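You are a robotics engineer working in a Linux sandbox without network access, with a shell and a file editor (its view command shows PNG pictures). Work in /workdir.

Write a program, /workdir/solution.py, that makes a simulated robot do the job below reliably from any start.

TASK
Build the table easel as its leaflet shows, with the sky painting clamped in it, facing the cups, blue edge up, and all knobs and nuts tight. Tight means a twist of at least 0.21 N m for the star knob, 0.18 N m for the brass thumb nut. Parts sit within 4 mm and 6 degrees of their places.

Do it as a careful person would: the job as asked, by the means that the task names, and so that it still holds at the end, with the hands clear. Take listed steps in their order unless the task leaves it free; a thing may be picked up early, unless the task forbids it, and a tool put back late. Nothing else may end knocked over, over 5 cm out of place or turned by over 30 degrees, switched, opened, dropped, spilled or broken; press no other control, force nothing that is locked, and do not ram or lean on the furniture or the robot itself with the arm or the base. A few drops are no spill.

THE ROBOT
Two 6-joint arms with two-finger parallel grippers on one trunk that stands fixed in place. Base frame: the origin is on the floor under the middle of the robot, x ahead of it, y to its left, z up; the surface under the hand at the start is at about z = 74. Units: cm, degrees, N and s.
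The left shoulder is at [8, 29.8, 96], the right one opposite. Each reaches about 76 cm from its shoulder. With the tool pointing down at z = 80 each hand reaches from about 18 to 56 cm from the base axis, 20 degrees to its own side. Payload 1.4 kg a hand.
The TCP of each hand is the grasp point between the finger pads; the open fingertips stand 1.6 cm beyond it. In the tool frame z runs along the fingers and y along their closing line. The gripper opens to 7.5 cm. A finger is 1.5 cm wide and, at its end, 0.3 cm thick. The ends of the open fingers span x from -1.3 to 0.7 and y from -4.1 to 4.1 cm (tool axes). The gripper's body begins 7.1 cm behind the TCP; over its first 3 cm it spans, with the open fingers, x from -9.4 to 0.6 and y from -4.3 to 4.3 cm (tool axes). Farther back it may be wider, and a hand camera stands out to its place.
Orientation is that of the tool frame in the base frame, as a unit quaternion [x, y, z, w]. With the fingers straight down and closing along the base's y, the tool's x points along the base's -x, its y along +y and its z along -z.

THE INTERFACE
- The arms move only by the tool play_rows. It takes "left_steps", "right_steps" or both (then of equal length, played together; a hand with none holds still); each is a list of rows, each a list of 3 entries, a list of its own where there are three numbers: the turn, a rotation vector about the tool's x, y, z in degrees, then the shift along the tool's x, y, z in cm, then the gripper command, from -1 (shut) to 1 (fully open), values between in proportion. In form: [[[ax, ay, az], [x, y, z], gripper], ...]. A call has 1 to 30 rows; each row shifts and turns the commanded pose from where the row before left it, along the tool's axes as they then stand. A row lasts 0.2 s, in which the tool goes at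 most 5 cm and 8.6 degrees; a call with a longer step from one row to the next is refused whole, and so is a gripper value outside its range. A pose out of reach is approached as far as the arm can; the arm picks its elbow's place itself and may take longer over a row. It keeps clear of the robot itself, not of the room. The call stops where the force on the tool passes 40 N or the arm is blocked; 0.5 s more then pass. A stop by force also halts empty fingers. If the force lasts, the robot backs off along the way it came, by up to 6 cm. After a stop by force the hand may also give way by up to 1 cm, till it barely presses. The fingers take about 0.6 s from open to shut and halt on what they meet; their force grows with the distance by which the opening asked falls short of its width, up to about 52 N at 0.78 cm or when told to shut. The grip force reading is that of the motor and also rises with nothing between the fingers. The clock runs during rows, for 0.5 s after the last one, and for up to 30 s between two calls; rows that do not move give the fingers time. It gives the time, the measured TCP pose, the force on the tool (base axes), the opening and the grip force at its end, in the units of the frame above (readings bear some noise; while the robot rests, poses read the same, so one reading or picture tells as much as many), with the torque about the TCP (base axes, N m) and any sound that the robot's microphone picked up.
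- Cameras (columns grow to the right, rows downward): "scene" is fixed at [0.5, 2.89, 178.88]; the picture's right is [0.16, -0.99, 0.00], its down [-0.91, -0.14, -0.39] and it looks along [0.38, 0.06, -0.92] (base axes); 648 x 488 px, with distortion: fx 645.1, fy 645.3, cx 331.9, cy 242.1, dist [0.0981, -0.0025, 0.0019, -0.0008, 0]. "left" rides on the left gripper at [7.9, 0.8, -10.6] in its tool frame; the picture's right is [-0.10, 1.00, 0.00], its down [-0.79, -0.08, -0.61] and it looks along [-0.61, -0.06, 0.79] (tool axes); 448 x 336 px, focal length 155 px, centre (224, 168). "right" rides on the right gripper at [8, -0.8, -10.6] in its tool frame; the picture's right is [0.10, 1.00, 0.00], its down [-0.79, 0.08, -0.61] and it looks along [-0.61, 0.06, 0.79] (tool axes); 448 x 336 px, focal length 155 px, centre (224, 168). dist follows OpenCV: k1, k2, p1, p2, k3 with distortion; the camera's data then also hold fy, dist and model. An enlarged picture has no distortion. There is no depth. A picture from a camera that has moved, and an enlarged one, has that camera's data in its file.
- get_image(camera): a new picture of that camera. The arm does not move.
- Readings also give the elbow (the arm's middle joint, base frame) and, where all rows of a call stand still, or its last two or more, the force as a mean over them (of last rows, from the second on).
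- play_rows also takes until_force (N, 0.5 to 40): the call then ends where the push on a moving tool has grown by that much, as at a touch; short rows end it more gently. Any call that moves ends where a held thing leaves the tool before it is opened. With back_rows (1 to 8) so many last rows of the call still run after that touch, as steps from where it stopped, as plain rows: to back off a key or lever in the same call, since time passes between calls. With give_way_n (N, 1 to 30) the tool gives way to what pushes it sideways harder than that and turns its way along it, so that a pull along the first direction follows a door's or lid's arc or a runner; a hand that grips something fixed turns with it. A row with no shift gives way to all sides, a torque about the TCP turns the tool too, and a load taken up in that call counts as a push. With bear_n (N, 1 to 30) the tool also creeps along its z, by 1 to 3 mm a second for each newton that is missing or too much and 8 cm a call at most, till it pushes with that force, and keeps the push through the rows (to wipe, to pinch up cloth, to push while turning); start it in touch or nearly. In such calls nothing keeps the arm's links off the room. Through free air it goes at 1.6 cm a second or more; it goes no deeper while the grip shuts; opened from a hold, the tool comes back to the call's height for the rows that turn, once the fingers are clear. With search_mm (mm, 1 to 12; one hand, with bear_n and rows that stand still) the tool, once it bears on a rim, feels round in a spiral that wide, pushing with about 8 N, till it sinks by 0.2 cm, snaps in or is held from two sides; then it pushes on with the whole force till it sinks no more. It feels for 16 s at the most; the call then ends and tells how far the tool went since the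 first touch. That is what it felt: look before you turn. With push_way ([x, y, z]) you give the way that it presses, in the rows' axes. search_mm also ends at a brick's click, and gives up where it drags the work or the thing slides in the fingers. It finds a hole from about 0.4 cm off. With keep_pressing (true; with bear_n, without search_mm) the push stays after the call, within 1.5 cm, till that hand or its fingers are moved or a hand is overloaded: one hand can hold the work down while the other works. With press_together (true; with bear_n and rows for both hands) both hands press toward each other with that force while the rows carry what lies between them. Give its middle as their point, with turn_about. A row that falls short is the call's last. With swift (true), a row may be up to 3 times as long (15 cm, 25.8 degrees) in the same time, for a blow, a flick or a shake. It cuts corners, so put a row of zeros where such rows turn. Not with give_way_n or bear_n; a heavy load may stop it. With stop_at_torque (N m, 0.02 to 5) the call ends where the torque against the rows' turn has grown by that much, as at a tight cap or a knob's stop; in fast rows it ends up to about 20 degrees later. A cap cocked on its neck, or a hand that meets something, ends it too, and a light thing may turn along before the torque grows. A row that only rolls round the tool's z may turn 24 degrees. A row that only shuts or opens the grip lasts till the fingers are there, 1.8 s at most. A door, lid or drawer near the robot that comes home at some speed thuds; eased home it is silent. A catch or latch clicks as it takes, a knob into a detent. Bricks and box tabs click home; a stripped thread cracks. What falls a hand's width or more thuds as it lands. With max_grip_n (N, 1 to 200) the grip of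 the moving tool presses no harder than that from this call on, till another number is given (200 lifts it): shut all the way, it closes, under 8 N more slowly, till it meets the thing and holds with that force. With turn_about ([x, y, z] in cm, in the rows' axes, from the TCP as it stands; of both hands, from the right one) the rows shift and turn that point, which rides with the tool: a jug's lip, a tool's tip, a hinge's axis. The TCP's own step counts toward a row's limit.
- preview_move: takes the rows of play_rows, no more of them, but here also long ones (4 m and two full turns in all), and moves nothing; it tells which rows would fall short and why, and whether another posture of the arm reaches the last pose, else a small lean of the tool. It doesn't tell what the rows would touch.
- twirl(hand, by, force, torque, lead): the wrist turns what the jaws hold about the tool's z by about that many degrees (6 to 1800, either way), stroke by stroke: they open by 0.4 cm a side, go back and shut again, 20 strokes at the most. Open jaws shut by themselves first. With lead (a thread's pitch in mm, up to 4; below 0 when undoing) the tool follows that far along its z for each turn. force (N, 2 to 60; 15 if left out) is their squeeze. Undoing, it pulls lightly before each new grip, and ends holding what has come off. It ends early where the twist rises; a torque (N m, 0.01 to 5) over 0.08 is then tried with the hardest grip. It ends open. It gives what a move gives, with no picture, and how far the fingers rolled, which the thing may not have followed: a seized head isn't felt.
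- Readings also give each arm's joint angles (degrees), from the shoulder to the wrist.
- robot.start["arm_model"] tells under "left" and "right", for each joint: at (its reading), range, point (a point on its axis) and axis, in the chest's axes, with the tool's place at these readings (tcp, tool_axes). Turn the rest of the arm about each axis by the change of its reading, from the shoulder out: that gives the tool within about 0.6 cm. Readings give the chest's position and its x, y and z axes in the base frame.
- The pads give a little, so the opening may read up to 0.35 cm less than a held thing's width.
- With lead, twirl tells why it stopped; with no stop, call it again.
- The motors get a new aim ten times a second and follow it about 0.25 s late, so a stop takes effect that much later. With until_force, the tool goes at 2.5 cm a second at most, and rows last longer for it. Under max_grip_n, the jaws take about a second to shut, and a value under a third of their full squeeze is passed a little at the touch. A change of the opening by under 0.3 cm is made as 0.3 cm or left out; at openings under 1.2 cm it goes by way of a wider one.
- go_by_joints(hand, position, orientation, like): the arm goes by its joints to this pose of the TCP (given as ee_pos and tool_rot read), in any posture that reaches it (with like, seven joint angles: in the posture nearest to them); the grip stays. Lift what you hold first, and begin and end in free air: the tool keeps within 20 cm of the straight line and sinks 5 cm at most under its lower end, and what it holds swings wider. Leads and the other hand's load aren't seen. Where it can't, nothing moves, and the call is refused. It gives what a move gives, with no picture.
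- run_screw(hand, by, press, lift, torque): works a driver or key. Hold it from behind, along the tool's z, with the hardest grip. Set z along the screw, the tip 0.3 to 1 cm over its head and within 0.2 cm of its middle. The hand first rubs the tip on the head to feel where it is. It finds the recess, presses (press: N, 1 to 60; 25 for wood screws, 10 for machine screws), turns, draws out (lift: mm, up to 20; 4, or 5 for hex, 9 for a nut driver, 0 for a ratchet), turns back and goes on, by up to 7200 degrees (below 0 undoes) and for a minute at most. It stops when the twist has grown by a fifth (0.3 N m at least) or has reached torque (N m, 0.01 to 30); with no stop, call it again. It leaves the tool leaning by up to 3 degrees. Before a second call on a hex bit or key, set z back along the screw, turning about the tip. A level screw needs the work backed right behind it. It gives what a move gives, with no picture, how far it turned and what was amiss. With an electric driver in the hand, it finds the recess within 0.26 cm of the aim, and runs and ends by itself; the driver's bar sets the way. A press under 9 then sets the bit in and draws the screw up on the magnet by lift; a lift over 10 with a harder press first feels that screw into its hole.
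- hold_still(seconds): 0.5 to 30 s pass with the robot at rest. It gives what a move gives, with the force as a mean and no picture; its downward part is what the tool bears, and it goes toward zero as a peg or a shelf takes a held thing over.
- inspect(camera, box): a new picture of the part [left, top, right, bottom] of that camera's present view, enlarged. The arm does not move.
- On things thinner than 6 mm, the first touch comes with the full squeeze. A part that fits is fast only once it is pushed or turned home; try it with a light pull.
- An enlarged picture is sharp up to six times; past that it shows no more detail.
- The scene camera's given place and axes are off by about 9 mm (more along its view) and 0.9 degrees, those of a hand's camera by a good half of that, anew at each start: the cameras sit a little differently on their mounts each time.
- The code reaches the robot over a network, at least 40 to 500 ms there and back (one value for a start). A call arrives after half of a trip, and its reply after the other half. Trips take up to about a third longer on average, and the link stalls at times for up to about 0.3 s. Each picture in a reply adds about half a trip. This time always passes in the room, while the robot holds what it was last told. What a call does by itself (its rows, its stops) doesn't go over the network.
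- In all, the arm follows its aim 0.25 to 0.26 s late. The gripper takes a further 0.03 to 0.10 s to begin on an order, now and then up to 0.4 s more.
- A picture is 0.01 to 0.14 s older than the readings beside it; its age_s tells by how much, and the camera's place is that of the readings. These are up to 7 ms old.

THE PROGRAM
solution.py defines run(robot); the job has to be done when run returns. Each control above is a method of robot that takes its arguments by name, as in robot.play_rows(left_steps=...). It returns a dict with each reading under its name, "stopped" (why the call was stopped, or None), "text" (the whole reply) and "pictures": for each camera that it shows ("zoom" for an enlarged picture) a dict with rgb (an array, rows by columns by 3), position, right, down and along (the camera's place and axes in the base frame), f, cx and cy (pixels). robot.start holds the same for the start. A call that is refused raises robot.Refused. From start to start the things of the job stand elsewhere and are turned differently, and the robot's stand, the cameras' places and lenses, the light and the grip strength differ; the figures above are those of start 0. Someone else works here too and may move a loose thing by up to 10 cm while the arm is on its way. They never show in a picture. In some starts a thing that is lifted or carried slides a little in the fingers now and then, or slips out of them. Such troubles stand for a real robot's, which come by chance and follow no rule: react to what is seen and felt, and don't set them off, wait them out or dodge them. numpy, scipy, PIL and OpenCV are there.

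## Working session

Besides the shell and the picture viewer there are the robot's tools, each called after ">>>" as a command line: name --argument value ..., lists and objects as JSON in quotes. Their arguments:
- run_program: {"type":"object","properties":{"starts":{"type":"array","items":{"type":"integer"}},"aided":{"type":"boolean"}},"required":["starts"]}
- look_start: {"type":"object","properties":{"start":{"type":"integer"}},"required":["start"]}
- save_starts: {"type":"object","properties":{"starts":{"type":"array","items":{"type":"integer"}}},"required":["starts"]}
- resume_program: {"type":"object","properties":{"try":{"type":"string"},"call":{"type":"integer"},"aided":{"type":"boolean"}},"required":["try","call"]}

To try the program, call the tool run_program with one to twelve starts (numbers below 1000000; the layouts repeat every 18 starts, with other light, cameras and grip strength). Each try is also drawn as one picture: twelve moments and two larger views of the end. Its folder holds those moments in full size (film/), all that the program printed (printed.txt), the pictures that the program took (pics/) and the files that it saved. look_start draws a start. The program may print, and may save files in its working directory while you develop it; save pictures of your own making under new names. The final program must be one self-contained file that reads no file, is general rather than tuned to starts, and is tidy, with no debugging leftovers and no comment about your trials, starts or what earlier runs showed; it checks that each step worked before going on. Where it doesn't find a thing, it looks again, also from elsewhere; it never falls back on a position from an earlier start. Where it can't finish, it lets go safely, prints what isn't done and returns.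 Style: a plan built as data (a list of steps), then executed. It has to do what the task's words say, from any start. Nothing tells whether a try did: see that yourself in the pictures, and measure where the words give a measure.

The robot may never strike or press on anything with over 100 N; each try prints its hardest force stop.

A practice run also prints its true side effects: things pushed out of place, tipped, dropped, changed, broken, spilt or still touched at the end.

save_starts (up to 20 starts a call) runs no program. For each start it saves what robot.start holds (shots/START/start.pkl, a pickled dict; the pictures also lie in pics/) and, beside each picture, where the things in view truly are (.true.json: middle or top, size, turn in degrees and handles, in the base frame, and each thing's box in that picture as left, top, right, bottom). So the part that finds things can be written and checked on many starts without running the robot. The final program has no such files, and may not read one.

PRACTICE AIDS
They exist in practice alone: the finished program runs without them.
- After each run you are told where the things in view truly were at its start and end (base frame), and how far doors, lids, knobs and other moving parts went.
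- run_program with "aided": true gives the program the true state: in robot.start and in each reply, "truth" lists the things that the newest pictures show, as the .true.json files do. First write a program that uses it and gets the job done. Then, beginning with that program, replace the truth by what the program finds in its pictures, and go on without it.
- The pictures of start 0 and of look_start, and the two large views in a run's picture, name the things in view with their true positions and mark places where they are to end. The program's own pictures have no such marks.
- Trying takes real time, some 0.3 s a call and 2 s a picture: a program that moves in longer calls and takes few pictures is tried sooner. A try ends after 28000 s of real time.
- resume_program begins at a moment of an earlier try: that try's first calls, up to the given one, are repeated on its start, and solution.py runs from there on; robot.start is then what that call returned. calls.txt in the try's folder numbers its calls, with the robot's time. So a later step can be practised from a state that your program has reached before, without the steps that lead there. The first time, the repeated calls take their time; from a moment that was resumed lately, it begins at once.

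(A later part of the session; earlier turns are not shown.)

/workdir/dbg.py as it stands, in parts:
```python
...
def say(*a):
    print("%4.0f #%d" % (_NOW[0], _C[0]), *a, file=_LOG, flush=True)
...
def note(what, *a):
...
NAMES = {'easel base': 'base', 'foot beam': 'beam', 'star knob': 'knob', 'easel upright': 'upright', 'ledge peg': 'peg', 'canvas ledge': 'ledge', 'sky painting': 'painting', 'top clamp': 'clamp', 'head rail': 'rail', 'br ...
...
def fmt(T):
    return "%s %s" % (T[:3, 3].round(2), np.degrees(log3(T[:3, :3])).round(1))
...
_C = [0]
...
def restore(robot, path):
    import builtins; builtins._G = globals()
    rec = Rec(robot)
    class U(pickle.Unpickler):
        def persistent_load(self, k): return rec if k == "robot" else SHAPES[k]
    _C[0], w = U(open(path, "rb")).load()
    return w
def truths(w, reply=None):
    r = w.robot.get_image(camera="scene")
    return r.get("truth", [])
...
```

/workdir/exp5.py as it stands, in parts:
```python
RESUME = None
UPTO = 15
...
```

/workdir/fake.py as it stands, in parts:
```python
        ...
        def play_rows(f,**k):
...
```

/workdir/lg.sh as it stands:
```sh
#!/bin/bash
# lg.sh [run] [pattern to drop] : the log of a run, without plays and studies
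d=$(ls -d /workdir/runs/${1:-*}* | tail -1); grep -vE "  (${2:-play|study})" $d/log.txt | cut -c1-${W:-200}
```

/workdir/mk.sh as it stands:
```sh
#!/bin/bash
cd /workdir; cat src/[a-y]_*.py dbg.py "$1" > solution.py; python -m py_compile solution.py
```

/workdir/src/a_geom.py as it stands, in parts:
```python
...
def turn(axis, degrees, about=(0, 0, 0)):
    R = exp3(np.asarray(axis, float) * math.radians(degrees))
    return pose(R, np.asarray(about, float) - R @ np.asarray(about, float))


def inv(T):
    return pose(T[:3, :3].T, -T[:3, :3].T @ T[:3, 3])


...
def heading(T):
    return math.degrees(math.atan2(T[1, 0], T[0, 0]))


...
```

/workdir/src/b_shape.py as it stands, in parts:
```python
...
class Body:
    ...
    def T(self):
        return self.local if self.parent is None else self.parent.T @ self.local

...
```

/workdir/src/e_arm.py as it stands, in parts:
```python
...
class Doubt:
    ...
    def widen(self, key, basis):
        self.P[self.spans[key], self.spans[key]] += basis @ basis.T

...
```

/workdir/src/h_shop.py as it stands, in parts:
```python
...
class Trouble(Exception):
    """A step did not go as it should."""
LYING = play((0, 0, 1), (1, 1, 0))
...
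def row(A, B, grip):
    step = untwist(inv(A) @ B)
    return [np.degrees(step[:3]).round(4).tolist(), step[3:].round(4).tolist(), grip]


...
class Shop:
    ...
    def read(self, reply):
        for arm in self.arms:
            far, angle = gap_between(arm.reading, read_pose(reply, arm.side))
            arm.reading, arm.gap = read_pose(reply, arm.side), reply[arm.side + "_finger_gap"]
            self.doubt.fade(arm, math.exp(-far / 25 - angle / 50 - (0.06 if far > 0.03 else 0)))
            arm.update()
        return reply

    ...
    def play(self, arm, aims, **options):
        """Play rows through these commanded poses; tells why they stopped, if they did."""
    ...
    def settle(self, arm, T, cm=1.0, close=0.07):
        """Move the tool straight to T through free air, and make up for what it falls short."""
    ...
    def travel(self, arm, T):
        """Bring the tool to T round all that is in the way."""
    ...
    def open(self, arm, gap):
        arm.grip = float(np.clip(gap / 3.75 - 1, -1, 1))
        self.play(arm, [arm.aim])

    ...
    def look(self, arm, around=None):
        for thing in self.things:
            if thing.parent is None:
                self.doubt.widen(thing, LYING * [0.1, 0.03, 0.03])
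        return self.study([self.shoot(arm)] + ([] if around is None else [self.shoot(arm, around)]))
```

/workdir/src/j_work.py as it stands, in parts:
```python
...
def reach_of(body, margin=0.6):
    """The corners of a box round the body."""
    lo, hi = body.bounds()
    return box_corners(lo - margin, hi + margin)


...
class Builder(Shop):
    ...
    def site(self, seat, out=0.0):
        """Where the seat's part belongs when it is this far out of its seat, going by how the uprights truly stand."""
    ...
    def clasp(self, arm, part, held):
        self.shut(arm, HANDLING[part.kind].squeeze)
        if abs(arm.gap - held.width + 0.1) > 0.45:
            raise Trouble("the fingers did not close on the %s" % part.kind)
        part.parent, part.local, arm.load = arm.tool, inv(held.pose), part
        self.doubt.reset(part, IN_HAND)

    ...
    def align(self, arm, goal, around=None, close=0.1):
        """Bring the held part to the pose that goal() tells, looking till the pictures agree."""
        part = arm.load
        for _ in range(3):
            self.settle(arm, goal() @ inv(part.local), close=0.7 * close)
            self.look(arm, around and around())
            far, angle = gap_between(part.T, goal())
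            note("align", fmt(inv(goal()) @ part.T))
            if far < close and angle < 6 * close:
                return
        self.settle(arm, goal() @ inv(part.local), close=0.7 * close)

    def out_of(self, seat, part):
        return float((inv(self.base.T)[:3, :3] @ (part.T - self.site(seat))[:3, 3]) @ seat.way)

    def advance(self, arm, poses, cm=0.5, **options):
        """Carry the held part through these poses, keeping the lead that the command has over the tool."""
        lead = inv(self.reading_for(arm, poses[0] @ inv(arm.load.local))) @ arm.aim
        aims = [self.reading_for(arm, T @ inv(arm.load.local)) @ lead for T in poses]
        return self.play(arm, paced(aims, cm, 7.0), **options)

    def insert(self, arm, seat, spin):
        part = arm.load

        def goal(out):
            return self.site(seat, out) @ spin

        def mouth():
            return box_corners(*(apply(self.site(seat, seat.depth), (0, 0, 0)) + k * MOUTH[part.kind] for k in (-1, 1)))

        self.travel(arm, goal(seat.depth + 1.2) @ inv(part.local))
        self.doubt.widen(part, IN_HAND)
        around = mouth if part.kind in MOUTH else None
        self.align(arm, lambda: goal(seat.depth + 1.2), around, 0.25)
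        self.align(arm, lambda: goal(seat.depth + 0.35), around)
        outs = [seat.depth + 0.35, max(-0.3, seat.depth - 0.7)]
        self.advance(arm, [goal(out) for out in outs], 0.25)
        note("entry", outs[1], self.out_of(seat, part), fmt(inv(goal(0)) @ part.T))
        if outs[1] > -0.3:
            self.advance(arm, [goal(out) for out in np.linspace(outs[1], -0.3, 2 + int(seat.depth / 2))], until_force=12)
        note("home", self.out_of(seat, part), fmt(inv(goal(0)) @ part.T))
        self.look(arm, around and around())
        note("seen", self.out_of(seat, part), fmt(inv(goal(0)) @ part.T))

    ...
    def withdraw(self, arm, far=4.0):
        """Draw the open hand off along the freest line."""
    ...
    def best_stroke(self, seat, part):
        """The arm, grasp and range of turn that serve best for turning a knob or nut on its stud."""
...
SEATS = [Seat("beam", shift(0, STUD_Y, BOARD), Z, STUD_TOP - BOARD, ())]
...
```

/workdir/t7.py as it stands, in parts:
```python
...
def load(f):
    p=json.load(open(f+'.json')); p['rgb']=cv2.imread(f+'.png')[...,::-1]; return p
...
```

View /workdir/tmp/a.png

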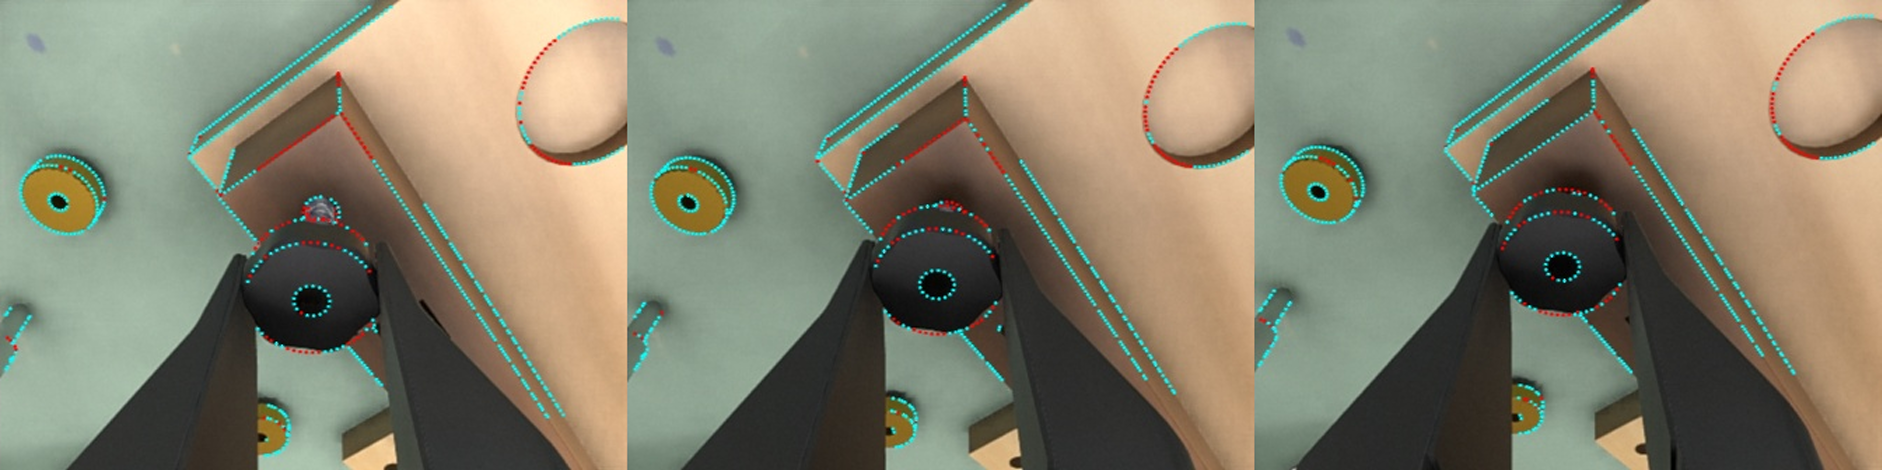

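```bash
cd /workdir; python - <<'E'
s=open('src/j_work.py').read()
old=s[s.index("        outs = [seat.depth + 0.35"):s.index("        self.look(arm, around and around())\n        note(\"seen\"")]
new='''        inside = max(-0.3, seat.depth - 0.7)
        self.advance(arm, [goal(seat.depth + 0.35), goal(inside)], 0.25)
        note("entry", inside, self.out_of(seat, part), fmt(inv(goal(0)) @ part.T))
        if self.out_of(seat, part) > seat.depth - 0.3:
            way = -inv(arm.tool.T)[:3, :3] @ self.base.T[:3, :3] @ seat.way
            self.play(arm, [arm.aim] * 3, bear_n=5, search_mm=4, push_way=way.round(3).tolist())
            arm.aim = arm.reading
            note("felt", self.out_of(seat, part), fmt(inv(goal(0)) @ part.T))
            self.play(arm, [arm.aim] * 3)
            note("preview", self.robot.preview_move(**{arm.side + "_steps": [[[0, 0, 0], [0, 0, 0], -1]]})["text"])
        if self.out_of(seat, part) > seat.depth - 0.3:
            raise Trouble("the %s does not go in" % part.kind)
        self.advance(arm, [goal(out) for out in np.linspace(self.out_of(seat, part), -0.25, 2 + int(seat.depth / 2))], until_force=12)
        note("home", self.out_of(seat, part), fmt(inv(goal(0)) @ part.T))
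'''
s=s.replace(old,new)
open('src/j_work.py','w').write(s)
E
sed -i 's/^RESUME = None/RESUME = ("020_start12", 2)/' exp5.py; ./mk.sh exp5.py; sed -n 210,215p runs/020_start12/calls.txt
```

```text
210 337.8 s play_rows
211 337.9 s get_image
212 339.4 s play_rows
213 341.5 s play_rows
214 342.5 s play_rows
215 346.7 s play_rows
```

>>> resume_program --try "020_start12" --call 213 --aided true

```text
start 12: the program ran to its end; ended at 678 s after 217 calls; force stops 0; side effects: none; picture: runs/021_start12/film.png
truly, at the start (base frame, cm): easel base middle [40.6, 16.6, 77.5], turned -91.0 degrees; foot beam middle [22.0, 17.4, 75.8], turned -90.0 degrees; easel upright middle [41.8, 34.0, 74.9], turned -88.0 degrees; ledge peg middle [60.2, -1.2, 76.4], turned 69.0 degrees; dipper cup middle [25.9, -18.6, 75.7], turned 143.0 degrees; easel upright middle [35.6, 38.2, 74.9], turned -90.0 degrees; ledge peg middle [58.4, 4.7, 76.4], turned -95.0 degrees; dipper cup middle [36.3, -25.4, 75.7], turned 110.0 degrees; canvas ledge middle [35.6, 43.6, 76.0], turned 0.0 degrees; sky painting middle [49.1, -12.6, 81.3], turned -92.0 degrees; top clamp middle [39.5, -11.3, 75.1], turned 82.0 degrees; head rail middle [24.4, -5.4, 74.6], turned -92.0 degrees; star knob middle [31.4, -3.9, 74.7], turned 71.0 degrees; brass thumb nut middle [55.0, 15.6, 74.7], turned 171.0 degrees; star knob middle [29.3, 17.0, 74.7], turned 69.0 degrees; brass thumb nut middle [52.1, 2.7, 74.7], turned 126.0 degrees
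truly, at the end (base frame, cm): easel base middle [42.2, 16.8, 77.5], turned -107.0 degrees; foot beam middle [45.9, 15.8, 77.8], turned -107.0 degrees; easel upright middle [41.8, 34.0, 74.9], turned -88.0 degrees; ledge peg middle [60.2, -1.2, 76.4], turned 69.0 degrees; dipper cup middle [25.9, -18.6, 75.7], turned 143.0 degrees; easel upright middle [35.6, 38.2, 74.9], turned -90.0 degrees; ledge peg middle [58.4, 4.7, 76.4], turned -95.0 degrees; dipper cup middle [36.3, -25.4, 75.7], turned 110.0 degrees; canvas ledge middle [35.6, 43.6, 76.0], turned 0.0 degrees; sky painting middle [49.1, -12.6, 81.3], turned -92.0 degrees; top clamp middle [39.5, -11.3, 75.1], turned 82.0 degrees; head rail middle [24.4, -5.4, 74.6], turned -92.0 degrees; star knob middle [48.7, 25.3, 80.3], turned 79.0 degrees; brass thumb nut middle [55.0, 15.6, 74.7], turned 171.0 degrees; star knob middle [42.9, 6.2, 80.3], turned 44.0 degrees; brass thumb nut middle [52.1, 2.7, 74.7], turned 126.0 degrees
```

```bash
cd /workdir; ./lg.sh | grep -v "place\|align" | head -70;  grep -h search_mm $(ls -d runs/* | tail -1)/log.txt | cut -c1-500
```

```text
   0 #213 CHECKPOINT 2
   0 #213 choose knob 2.0 left 0
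 361 #232 lifted [ 0.02 -0.03 -0.09] [-0.   1.1  0. ]
 374 #243 entry 0.0 0.07834006044237184 [-0.07  0.03  0.08] [ 0.1 -0.1 -0. ]
 375 #244 home -0.14111147531963295 [-0.05  0.07 -0.14] [ 0.1 -0.1 -0. ]
 375 #246 seen -0.10204035572908764 [ 0.02  0.08 -0.1 ] [ 0.  -0.2  0. ]
 379 #250 seated knob [0.01 0.04 0.6 ] [-0.  0. -0.] [([41.3, 17.5, 77.5], -96.0, 0), ([46.0, 27.1, 80.3], 90.0, 0), ([44.1, 7.2, 81.1], 160.0, 0)]
 379 #250 stroke left [0.1 0.  1.8] [  0. 180.   0.] 515.0 345.0
 396 #265 turned 0 0.62 170 None [41.3  17.51 74.  ] [ -0.   -0.  -95.6] [[46.0, 27.1, 80.3, 90.0], [44.2, 7.2, 81.1, -8.0]]
 414 #275 turned 1 0.76 170 None [41.4  17.52 74.  ] [ -0.   -0.  -95.3] [[46.0, 27.0, 80.3, 91.0], [44.4, 7.1, 81.0, -178.0]]
 431 #285 turned 2 0.72 169 None [41.48 17.4  74.  ] [ -0.   -0.  -94.9] [[46.0, 27.0, 80.3, 91.0], [44.4, 7.0, 80.9, 14.0]]
 450 #296 turned 3 0.67 169 None [41.5  17.37 74.  ] [ -0.   -0.  -94.8] [[46.0, 26.9, 80.3, 91.0], [44.4, 7.0, 80.9, -155.0]]
 468 #306 turned 4 0.64 169 None [41.47 17.32 74.  ] [ -0.   -0.  -94.9] [[46.0, 26.7, 80.3, 90.0], [44.3, 6.8, 80.8, 35.0]]
 485 #316 turned 5 0.58 169 None [41.4  17.15 74.  ] [ -0.   -0.  -95.1] [[46.0, 26.6, 80.4, 90.0], [44.2, 6.7, 80.8, -135.0]]
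 504 #328 turned 6 0.51 170 None [41.35 17.1  74.  ] [ -0.   -0.  -95.4] [[46.0, 26.6, 80.3, 90.0], [44.2, 6.7, 80.7, 55.0]]
 524 #339 turned 7 0.46 170 None [41.33 17.04 74.  ] [ -0.   -0.  -95.6] [[46.0, 26.5, 80.3, 90.0], [44.2, 6.6, 80.7, -115.0]]
 540 #348 turned 8 0.41 169 None [41.34 17.   74.  ] [ -0.   -0.  -95.5] [[46.0, 26.5, 80.4, 90.0], [44.3, 6.6, 80.6, 75.0]]
 560 #360 turned 9 0.35 169 None [41.37 16.95 74.  ] [ -0.   -0.  -95.3] [[46.0, 26.5, 80.3, 90.0], [44.2, 6.5, 80.5, -94.0]]
 579 #371 turned 10 0.27 169 None [41.32 16.9  74.  ] [ -0.   -0.  -95.5] [[46.0, 26.3, 80.3, 90.0], [44.0, 6.4, 80.5, 96.0]]
 598 #382 turned 11 0.22 169 None [41.23 16.82 74.  ] [ -0.  -0. -96.] [[46.0, 26.2, 80.4, 89.0], [43.9, 6.3, 80.4, -73.0]]
 620 #396 turned 12 0.17 170 None [41.18 16.73 74.  ] [ -0.   -0.  -96.3] [[45.9, 26.0, 80.3, 88.0], [43.5, 6.1, 80.4, 116.0]]
 641 #412 turned 13 0.1 66 stopped in row 12 (left hand): the torque grew by the amount asked; the commanded pose is now the measured one [40.99 16.6  74.  ] [ -0.   -0.  -97.2] [[45.9, 25.8, 80.3, 86
 654 #424 turned 14 0.1 12 stopped in row 4 (left hand): the torque grew by the amount asked; the commanded pose is now the measured one [41.16 16.45 74.  ] [ -0.   -0.  -99.6] [[48.7, 25.3, 80.3, 79.
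 658 #426 CHECKPOINT 3
 658 #426 base 58.35046357427245 12.27121615409851 [42. 14. 74.] [  0.   0. -50.]
 678 #430 Traceback (most recent call last):
  File "solution.py", line 1553, in run
    checkpoint(w, n); do(w, n)
                      ~~^^^^^^
  File "solution.py", line 1522, in do
    if pick: w.shift_part(w.base, pick, put)
             ~~~~~~~~~~~~^^^^^^^^^^^^^^^^^^^
  File "solution.py", line 1264, in shift_part
    self.pick(part, pick)
    ~~~~~~~~~^^^^^^^^^^^^
  File "solution.py", line 1284, in pick
    raise Trouble("the %s is not where it was" % part.kind)
<run_path>.Trouble: the base is not where it was
```

```bash
cd /workdir; cat > exp6.py <<'E'
def run(robot):
  try:
    w = restore(robot, "/workdir/runs/020_start12/state_2.pkl")
    seat = SEATS[1]; part = [t for t in w.things if t.kind == "knob" and t.parent][0]
    w.doubt.widen(w.base, LYING * (2, .4, .4)); w.look(w.arms[0])
    arm, held, start, end = w.best_stroke(seat, part); start -= 40
    at = lambda a, up=0: w.site(seat, up) @ turn(Z, a)
    w.travel(arm, at(start, 2.5) @ held.pose); w.look(arm, reach_of(part, 3))
    w.settle(arm, at(start) @ held.pose); w.look(arm, reach_of(part, 3)); w.settle(arm, at(start) @ held.pose)
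    w.clasp(arm, part, held)
    tr = lambda: [t["centre"] + [t["yaw"]] for t in truths(w) if NAMES[t["name"]] in ("knob", "base")][:2]
    way = (-inv(arm.tool.T)[:3, :3] @ Z).round(3).tolist()
    say(tr())
    w.play(arm, [arm.aim] * 8, bear_n=15, push_way=way, keep_pressing=False); say(tr())
    w.play(arm, [arm.aim] * 3); say(tr())
    for k in range(16):
        w.play(arm, [turn(Z, -2.5, part.T[:3, 3]) @ arm.aim]); say(k, round(heading(arm.reading), 1), tr())
  except Exception:
    say(traceback.format_exc())
E
./mk.sh exp6.py
```

```text
(no output)
```

>>> resume_program --try "020_start12" --call 213 --aided true

```text
start 12: the program ran to its end; ended at 372 s after 51 calls; force stops 0; side effects: easel beam is still touched; easel knob0 is still touched; picture: runs/022_start12/film.png
truly, at the start (base frame, cm): easel base middle [40.6, 16.6, 77.5], turned -91.0 degrees; foot beam middle [22.0, 17.4, 75.8], turned -90.0 degrees; easel upright middle [41.8, 34.0, 74.9], turned -88.0 degrees; ledge peg middle [60.2, -1.2, 76.4], turned 69.0 degrees; dipper cup middle [25.9, -18.6, 75.7], turned 143.0 degrees; easel upright middle [35.6, 38.2, 74.9], turned -90.0 degrees; ledge peg middle [58.4, 4.7, 76.4], turned -95.0 degrees; dipper cup middle [36.3, -25.4, 75.7], turned 110.0 degrees; canvas ledge middle [35.6, 43.6, 76.0], turned 0.0 degrees; sky painting middle [49.1, -12.6, 81.3], turned -92.0 degrees; top clamp middle [39.5, -11.3, 75.1], turned 82.0 degrees; head rail middle [24.4, -5.4, 74.6], turned -92.0 degrees; star knob middle [31.4, -3.9, 74.7], turned 71.0 degrees; brass thumb nut middle [55.0, 15.6, 74.7], turned 171.0 degrees; star knob middle [29.3, 17.0, 74.7], turned 69.0 degrees; brass thumb nut middle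 [52.1, 2.7, 74.7], turned 126.0 degrees
truly, at the end (base frame, cm): easel base middle [41.3, 17.5, 77.5], turned -96.0 degrees; foot beam middle [45.1, 17.2, 77.8], turned -96.0 degrees; easel upright middle [41.8, 34.0, 74.9], turned -88.0 degrees; ledge peg middle [60.2, -1.2, 76.4], turned 69.0 degrees; dipper cup middle [25.9, -18.6, 75.7], turned 143.0 degrees; easel upright middle [35.6, 38.2, 74.9], turned -90.0 degrees; ledge peg middle [58.4, 4.7, 76.4], turned -95.0 degrees; dipper cup middle [36.3, -25.4, 75.7], turned 110.0 degrees; canvas ledge middle [35.6, 43.6, 76.0], turned 0.0 degrees; sky painting middle [49.1, -12.6, 81.3], turned -92.0 degrees; top clamp middle [39.5, -11.3, 75.1], turned 82.0 degrees; head rail middle [24.4, -5.4, 74.6], turned -92.0 degrees; star knob middle [46.0, 27.1, 80.3], turned 54.0 degrees; brass thumb nut middle [55.0, 15.6, 74.7], turned 171.0 degrees; star knob middle [29.3, 17.0, 74.7], turned 69.0 degrees; brass thumb nut middle [52.1, 2.7, 74.7], turned 126.0 degrees
```

```bash
cd /workdir; W=330 ./lg.sh '*' study | tail -39
```

```text
 352 #226   play l 1  [45.93 27.08 81.25] F [0.2, 0.2, 1.2] M [-0.01, 0.02, -0.03] gap 4.42 
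 353 #227   play l 2 {'max_grip_n': 60} [45.9  27.05 81.24] F [-5.5, -0.2, 0.4] M [0.13, -0.08, -0.01] gap 2.99 
 353 #228 [[41.3, 17.5, 77.5, -96.0], [46.0, 27.1, 80.3, 90.0]]
 355 #229   play l 8 {'bear_n': 15, 'push_way': [-0.003, -0.002, 1.0], 'keep_pressing': False} [45.85 27.07 81.03] F [0.4, 0.6, 16.7] M [0.3, 0.06, -0.02] gap 2.99 
 355 #230 [[41.3, 17.5, 77.5, -96.0], [46.0, 27.1, 80.3, 90.0]]
 356 #231   play l 3  [45.85 27.04 81.03] F [-1.0, 1.4, 15.2] M [0.17, -0.09, 0.0] gap 2.99 
 356 #232 [[41.3, 17.5, 77.5, -96.0], [46.0, 27.1, 80.3, 90.0]]
 357 #233   play l 1  [45.83 26.96 81.03] F [-2.0, 3.1, 15.7] M [0.01, -0.05, 0.24] gap 2.99 
 357 #234 0 -138.1 [[41.3, 17.5, 77.5, -96.0], [46.0, 27.1, 80.3, 90.0]]
 358 #235   play l 1  [45.85 26.95 81.01] F [-5.0, 1.1, 15.2] M [-0.14, -0.5, 0.5] gap 2.99 
 358 #236 1 -139.8 [[41.3, 17.5, 77.5, -96.0], [46.0, 27.1, 80.3, 88.0]]
 360 #237   play l 1  [45.84 26.97 81.03] F [-1.0, 2.9, 13.6] M [0.21, 0.27, 0.44] gap 2.99 
 360 #238 2 -141.9 [[41.3, 17.5, 77.5, -96.0], [46.0, 27.1, 80.3, 86.0]]
 360 #239   play l 1  [45.84 26.95 81.02] F [-2.0, 3.6, 15.3] M [-0.26, -0.01, 0.52] gap 2.99 
 360 #240 3 -144.4 [[41.3, 17.5, 77.5, -96.0], [46.0, 27.1, 80.3, 84.0]]
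 361 #241   play l 1  [45.84 26.94 81.01] F [-1.9, 1.1, 15.3] M [0.28, 0.11, 0.58] gap 2.99 
 361 #242 4 -146.5 [[41.3, 17.5, 77.5, -96.0], [46.0, 27.1, 80.3, 82.0]]
 362 #243   play l 1  [45.84 26.94 81.01] F [-2.7, 3.9, 15.3] M [-0.21, 0.01, 0.62] gap 2.99 
 362 #244 5 -149.0 [[41.3, 17.5, 77.5, -96.0], [46.0, 27.1, 80.3, 79.0]]
 363 #245   play l 1  [45.85 26.97 81.01] F [5.0, 0.7, 16.4] M [0.26, 0.29, 0.29] gap 2.99 
 363 #246 6 -152.8 [[41.3, 17.5, 77.5, -96.0], [46.0, 27.1, 80.3, 75.0]]
 364 #247   play l 1  [45.85 26.97 81.  ] F [4.0, 3.4, 16.8] M [-0.12, 0.19, 0.27] gap 2.99 
 364 #248 7 -155.9 [[41.3, 17.5, 77.5, -96.0], [46.0, 27.1, 80.3, 72.0]]
 365 #249   play l 1  [45.87 27.   80.98] F [-3.6, 2.2, 14.0] M [-0.25, -0.54, 0.33] gap 2.99 
 365 #250 8 -158.2 [[41.3, 17.5, 77.5, -96.0], [46.0, 27.1, 80.3, 70.0]]
 366 #251   play l 1  [45.85 26.97 80.99] F [1.9, 2.5, 15.3] M [0.05, 0.16, 0.3] gap 2.99 
 366 #252 9 -160.6 [[41.3, 17.5, 77.5, -96.0], [46.0, 27.1, 80.3, 68.0]]
 367 #253   play l 1  [45.86 26.97 80.99] F [3.7, 3.9, 16.2] M [-0.28, 0.09, 0.3] gap 2.99 
 367 #254 10 -163.1 [[41.3, 17.5, 77.5, -96.0], [46.0, 27.1, 80.3, 65.0]]
 368 #255   play l 1  [45.87 26.95 80.97] F [-3.8, 4.1, 14.3] M [-0.42, -0.41, 0.33] gap 2.99 
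 368 #256 11 -166.1 [[41.3, 17.5, 77.5, -96.0], [46.0, 27.1, 80.3, 62.0]]
 369 #257   play l 1  [45.88 26.95 80.98] F [3.8, 4.4, 16.9] M [-0.53, 0.0, 0.32] gap 2.99 
 369 #258 12 -168.1 [[41.3, 17.5, 77.5, -96.0], [46.0, 27.1, 80.3, 60.0]]
 370 #259   play l 1  [45.88 26.95 80.97] F [-4.3, 2.8, 13.2] M [-0.19, -0.51, 0.36] gap 2.99 
 370 #260 13 -170.7 [[41.3, 17.5, 77.5, -96.0], [46.0, 27.1, 80.3, 58.0]]
 371 #261   play l 1  [45.89 26.93 80.97] F [-4.1, 4.4, 13.5] M [-0.35, -0.47, 0.42] gap 2.99 
 371 #262 14 -172.8 [[41.3, 17.5, 77.5, -96.0], [46.0, 27.1, 80.3, 56.0]]
 372 #263   play l 1  [45.89 26.96 80.97] F [5.4, 1.7, 15.6] M [-0.16, 0.07, 0.43] gap 2.99 
 372 #264 15 -174.7 [[41.3, 17.5, 77.5, -96.0], [46.0, 27.1, 80.3, 54.0]]
```

```bash
cd /workdir; python - <<'E'
import pickle
f=open('runs/022_start12/replies.pkl','rb'); n=213
try:
  while True:
    name,k,r=pickle.load(f)
    if name=='play_rows' and n in (229,243,245): print(n,[k for k in r if not k.startswith(('left','right'))],r['text'][:1100],'\n')
    if name=='play_rows' and ('sound' in r['text'] or 'crack' in r['text'] or 'hear' in r['text']): print(n,[l for l in r['text'].split('\n') if 'sound' in l or 'crack' in l])
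    n+=1
except EOFError: pass
E
```

```text
229 ['stopped', 'text', 'time', 'chest position', 'chest axes', 'truth', 'pictures'] time: 355.1
left_ee_pos: [45.85, 27.07, 81.03]
left_tool_rot: [-0.36, 0.933, -0.011, -0.012]
left_wrist_force: [0.4, 0.6, 16.7]
left_mean force: [2.18, 0.65, 14.49]
left_torque: [0.3, 0.06, -0.02]
left_finger_gap: 2.99
left_grasp_force: 58.6
left_joint angles: [-0.7, 44.0, 0.0, 83.4, 53.5, 88.4, 41.6]
left_elbow: [26.31, 30.21, 114.99]
right_ee_pos: [17.12, -59.69, 108.05]
right_tool_rot: [0.534, 0.819, -0.112, 0.177]
right_wrist_force: [0.1, 0.7, -0.7]
right_mean force: [-0.38, 0.9, -0.38]
right_torque: [-0.04, 0.0, 0.0]
right_finger_gap: 7.51
right_grasp_force: 0.1
right_joint angles: [-70.0, 1.1, 0.0, 80.9, 74.0, 88.1, -3.4]
right_elbow: [6.88, -32.28, 122.4]
left joints allow a turn about the tool's z of: [160.0, -70.0]
chest position: [-0.03, -0.01, 96.03]
chest axes: [[1.0, 0.0, 0.0002], [0.0, 1.0, 0.0001], [-0.0002, -0.0001, 1.0]] 

243 ['stopped', 'text', 'time', 'chest position', 'chest axes', 'truth', 'pictures'] time: 362.3
left_ee_pos: [45.84, 26.94, 81.01]
left_tool_rot: [-0.267, 0.963, -0.011, -0.013]
left_wrist_force: [-2.7, 3.9, 15.3]
left_torque: [-0.21, 0.01, 0.62]
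left_finger_gap: 2.99
left_grasp_force: 59.0
left_joint angles: [0.4, 45.4, 0.0, 80.9, 54.9, 88.4, 31.4]
left_elbow: [26.78, 29.81, 114.5]
right_ee_pos: [17.12, -59.69, 108.05]
right_tool_rot: [0.534, 0.819, -0.112, 0.177]
right_wrist_force: [0.8, 0.6, -0.5]
right_torque: [-0.02, -0.02, 0.01]
right_finger_gap: 7.51
right_grasp_force: 0.1
right_joint angles: [-70.0, 1.1, 0.0, 80.8, 74.0, 88.1, -3.4]
right_elbow: [6.88, -32.28, 122.4]
left joints allow a turn about the tool's z of: [150.0, -90.0]
chest position: [-0.03, 0.0, 96.03]
chest axes: [[1.0, 0.0, 0.0002], [0.0, 1.0, 0.0], [-0.0002, 0.0, 1.0]] 

245 ['stopped', 'text', 'time', 'chest position', 'chest axes', 'truth', 'pictures'] time: 363.2
left_ee_pos: [45.85, 26.97, 81.01]
left_tool_rot: [-0.235, 0.972, -0.011, -0.014]
left_wrist_force: [5.0, 0.7, 16.4]
left_torque: [0.26, 0.29, 0.29]
left_finger_gap: 2.99
left_grasp_force: 59.0
left_joint angles: [0.7, 45.8, 0.0, 80.1, 55.3, 88.3, 27.8]
left_elbow: [26.91, 29.69, 114.41]
right_ee_pos: [17.12, -59.69, 108.05]
right_tool_rot: [0.534, 0.819, -0.112, 0.177]
right_wrist_force: [0.1, 0.5, -0.2]
right_torque: [0.0, -0.01, -0.01]
right_finger_gap: 7.51
right_grasp_force: 0.1
right_joint angles: [-70.0, 1.1, 0.0, 80.8, 74.0, 88.1, -3.4]
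right_elbow: [6.88, -32.28, 122.4]
left joints allow a turn about the tool's z of: [150.0, -90.0]
chest position: [-0.03, -0.01, 96.03]
chest axes: [[1.0, 0.0, 0.0002], [0.0, 1.0, 0.0002], [-0.0002, -0.0002, 1.0]] 
```

```bash
cd /workdir; cat > exp6.py <<'E'
def run(robot):
  try:
    w = restore(robot, "/workdir/runs/020_start12/state_2.pkl"); _C[0] = 191
    w.read(robot.start); arm = w.arms[0]; arm.aim = arm.reading; w.open(arm, 4.4); w.withdraw(arm)
    seat = SEATS[1]; part = [t for t in w.things if t.kind == "knob" and t.parent][0]
    w.doubt.widen(w.base, LYING * (2, .4, .4)); w.look(w.arms[0])
    arm, held, start, end = w.best_stroke(seat, part); start += 15
    at = lambda a, up=0.12: w.site(seat, up) @ turn(Z, a)
    w.travel(arm, at(start, 2.5) @ held.pose); w.look(arm, reach_of(part, 3))
    w.settle(arm, at(start) @ held.pose); w.look(arm, reach_of(part, 3)); w.settle(arm, at(start) @ held.pose)
    w.clasp(arm, part, held)
    tr = lambda: [t["yaw"] for t in truths(w) if NAMES[t["name"]] in ("knob", "base")][:2]
    way = (-inv(arm.tool.T)[:3, :3] @ Z).round(3).tolist()
    say(tr())
    w.advance(arm, [at(a) for a in np.linspace(start, start - 105, 12)], 2); say(tr())
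    w.play(arm, [arm.aim] * 8, bear_n=10, push_way=way); say(tr())
    out = []
    for k in range(44):
        B = turn(Z, -2, part.T[:3, 3]) @ arm.aim
        r = w.read(w.robot.play_rows(left_steps=[row(arm.aim, B, -1)])); arm.aim = B
        say(k, round(heading(arm.reading), 1), round(heading(arm.aim), 1), r["left_torque"][2], r["left_wrist_force"], r["left_ee_pos"][2], tr() if k % 4 == 0 else "", [l for l in r["text"].split("\n") if not l.startswith(("left", "right", "chest", "time"))])
  except Exception:
    say(traceback.format_exc())
E
./mk.sh exp6.py
```

```text
(no output)
```

>>> resume_program --try "020_start12" --call 191 --aided true

```text
start 12: the program ran to its end; ended at 369 s after 73 calls; force stops 0; side effects: easel knob0 is still touched; picture: runs/023_start12/film.png
truly, at the start (base frame, cm): easel base middle [40.6, 16.6, 77.5], turned -91.0 degrees; foot beam middle [22.0, 17.4, 75.8], turned -90.0 degrees; easel upright middle [41.8, 34.0, 74.9], turned -88.0 degrees; ledge peg middle [60.2, -1.2, 76.4], turned 69.0 degrees; dipper cup middle [25.9, -18.6, 75.7], turned 143.0 degrees; easel upright middle [35.6, 38.2, 74.9], turned -90.0 degrees; ledge peg middle [58.4, 4.7, 76.4], turned -95.0 degrees; dipper cup middle [36.3, -25.4, 75.7], turned 110.0 degrees; canvas ledge middle [35.6, 43.6, 76.0], turned 0.0 degrees; sky painting middle [49.1, -12.6, 81.3], turned -92.0 degrees; top clamp middle [39.5, -11.3, 75.1], turned 82.0 degrees; head rail middle [24.4, -5.4, 74.6], turned -92.0 degrees; star knob middle [31.4, -3.9, 74.7], turned 71.0 degrees; brass thumb nut middle [55.0, 15.6, 74.7], turned 171.0 degrees; star knob middle [29.3, 17.0, 74.7], turned 69.0 degrees; brass thumb nut middle [52.1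, 2.7, 74.7], turned 126.0 degrees
truly, at the end (base frame, cm): easel base middle [40.7, 18.0, 77.5], turned -99.0 degrees; foot beam middle [44.4, 17.5, 77.8], turned -99.0 degrees; easel upright middle [41.8, 34.0, 74.9], turned -88.0 degrees; ledge peg middle [60.2, -1.2, 76.4], turned 69.0 degrees; dipper cup middle [25.9, -18.6, 75.7], turned 143.0 degrees; easel upright middle [35.6, 38.2, 74.9], turned -90.0 degrees; ledge peg middle [58.4, 4.7, 76.4], turned -95.0 degrees; dipper cup middle [36.3, -25.4, 75.7], turned 110.0 degrees; canvas ledge middle [35.6, 43.6, 76.0], turned 0.0 degrees; sky painting middle [49.1, -12.6, 81.3], turned -92.0 degrees; top clamp middle [39.5, -11.3, 75.1], turned 82.0 degrees; head rail middle [24.4, -5.4, 74.6], turned -92.0 degrees; star knob middle [45.9, 27.3, 80.3], turned 63.0 degrees; brass thumb nut middle [55.0, 15.6, 74.7], turned 171.0 degrees; star knob middle [29.3, 17.0, 74.7], turned 69.0 degrees; brass thumb nut middle [52.1, 2.7, 74.7], turned 126.0 degrees
```

```bash
cd /workdir; W=130 ./lg.sh | cut -c11- | tail -47
```

```text
[-95.0, -113.0]
[-95.0, 143.0]
[-95.0, 143.0]
0 167.0 166.1 0.06 [-3.8, 1.0, 10.1] 81.17 [-95.0, 141.0] []
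1 164.7 164.1 0.04 [5.3, 0.7, 11.6] 81.18  []
2 162.5 162.1 0.06 [3.6, 1.7, 10.8] 81.19  []
3 161.1 160.1 0.02 [-4.1, 0.0, 8.1] 81.18  []
4 158.7 158.1 0.1 [-3.2, -0.1, 9.4] 81.16 [-95.0, 133.0] []
5 156.7 156.1 0.03 [-0.2, 0.6, 10.4] 81.16  []
6 154.5 154.1 0.09 [3.1, 1.2, 9.7] 81.18  []
7 152.6 152.1 0.06 [2.8, 1.1, 10.7] 81.17  []
8 150.6 150.1 0.06 [3.8, 0.7, 11.1] 81.17 [-95.0, 125.0] []
9 148.9 148.1 0.09 [2.7, 0.6, 9.3] 81.16  []
10 146.9 146.1 0.08 [4.1, 0.4, 10.2] 81.13  []
11 144.8 144.1 0.1 [4.6, 2.0, 10.8] 81.12  []
12 143.2 142.1 0.1 [2.6, 1.8, 11.2] 81.11 [-95.0, 117.0] []
13 141.0 140.1 0.1 [3.5, -1.0, 12.5] 81.12  []
14 139.1 138.1 0.12 [4.0, 0.8, 11.0] 81.11  []
15 136.9 136.1 0.17 [5.3, 1.2, 10.8] 81.12  []
16 135.1 134.1 0.14 [5.0, 0.1, 9.8] 81.11 [-95.0, 109.0] []
17 133.1 132.1 0.15 [5.3, 0.1, 11.0] 81.1  []
18 131.2 130.1 0.16 [6.0, -0.2, 10.1] 81.1  []
19 129.4 128.1 0.22 [7.2, -1.7, 11.4] 81.1  []
20 127.5 126.1 0.17 [4.7, -0.6, 10.2] 81.09 [-95.0, 102.0] []
21 125.7 124.1 0.29 [5.8, -2.1, 8.6] 81.09  []
22 123.8 122.1 0.21 [6.1, -1.6, 9.8] 81.1  []
23 121.7 120.1 0.33 [5.7, -1.6, 10.7] 81.12  []
24 120.7 118.1 0.38 [7.0, -1.7, 11.5] 81.12 [-95.0, 95.0] []
25 118.4 116.1 0.46 [6.2, -1.7, 10.3] 81.11  []
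26 117.1 114.1 0.45 [-2.7, 0.4, 8.6] 81.09  []
27 114.9 112.1 0.41 [3.6, -1.8, 10.1] 81.09  []
28 113.3 110.1 0.41 [2.9, -1.0, 10.1] 81.08 [-95.0, 88.0] []
29 110.8 108.1 0.4 [6.2, -1.5, 10.6] 81.08  []
30 109.2 106.1 0.6 [6.6, -3.0, 11.1] 81.07  []
31 107.5 104.1 0.6 [4.8, -2.7, 9.7] 81.08  []
32 105.6 102.1 0.68 [6.9, -2.2, 10.0] 81.09 [-95.0, 81.0] []
33 103.6 100.1 0.46 [-4.1, -1.7, 8.3] 81.02  []
34 101.7 98.1 0.58 [4.5, -1.9, 9.8] 81.05  []
35 100.1 96.1 0.74 [5.1, -2.3, 11.7] 81.03  []
36 97.9 94.1 0.51 [2.1, -1.6, 8.4] 81.04 [-97.0, 74.0] []
37 96.5 92.1 0.68 [2.5, -0.9, 9.5] 81.03  []
38 93.8 90.1 0.7 [7.2, -1.0, 8.4] 81.06  []
39 92.9 88.1 0.77 [3.4, -1.5, 8.0] 81.05  []
40 91.0 86.1 0.77 [3.0, -0.9, 9.5] 81.02 [-98.0, 68.0] []
41 88.9 84.1 0.78 [2.9, -2.0, 9.5] 81.03  []
42 87.0 82.1 0.77 [2.4, -2.7, 8.2] 81.04  []
43 85.1 80.1 0.79 [3.9, -1.6, 7.3] 81.04  []
```

```bash
cd /workdir; ls; wc -l src/*.py dbg.py exp5.py fake.py; cat mk.sh lg.sh
```

```text
__pycache__
dbg.py
dev.py
dimfit.py
dims.py
exp1.py
exp2.py
exp3.py
exp4.py
exp5.py
exp6.py
exp_collect.py
exp_fing.py
exp_plat.py
exp_shape.py
exp_zoom.py
fake.py
lg.sh
mk.sh
mont.py
pics
replay.py
runs
shots
solution.py
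src
start0
t1.py
t10.py
t11.py
t12.py
t13.py
t14.py
t15.py
t16.py
t2.py
t3.py
t4.py
t5.py
t6.py
t7.py
t8.py
t9.py
tmp
  151 src/a_geom.py
  140 src/b_shape.py
   79 src/c_parts.py
  223 src/d_view.py
  146 src/e_arm.py
   72 src/f_plan.py
  188 src/h_shop.py
  109 src/i_grasp.py
  320 src/j_work.py
   87 dbg.py
   41 exp5.py
   35 fake.py
 1591 total
#!/bin/bash
cd /workdir; cat src/[a-y]_*.py dbg.py "$1" > solution.py; python -m py_compile solution.py
#!/bin/bash
# lg.sh [run] [pattern to drop] : the log of a run, without plays and studies
d=$(ls -d /workdir/runs/${1:-*}* | tail -1); grep -vE "  (${2:-play|study})" $d/log.txt | cut -c1-${W:-200}
```

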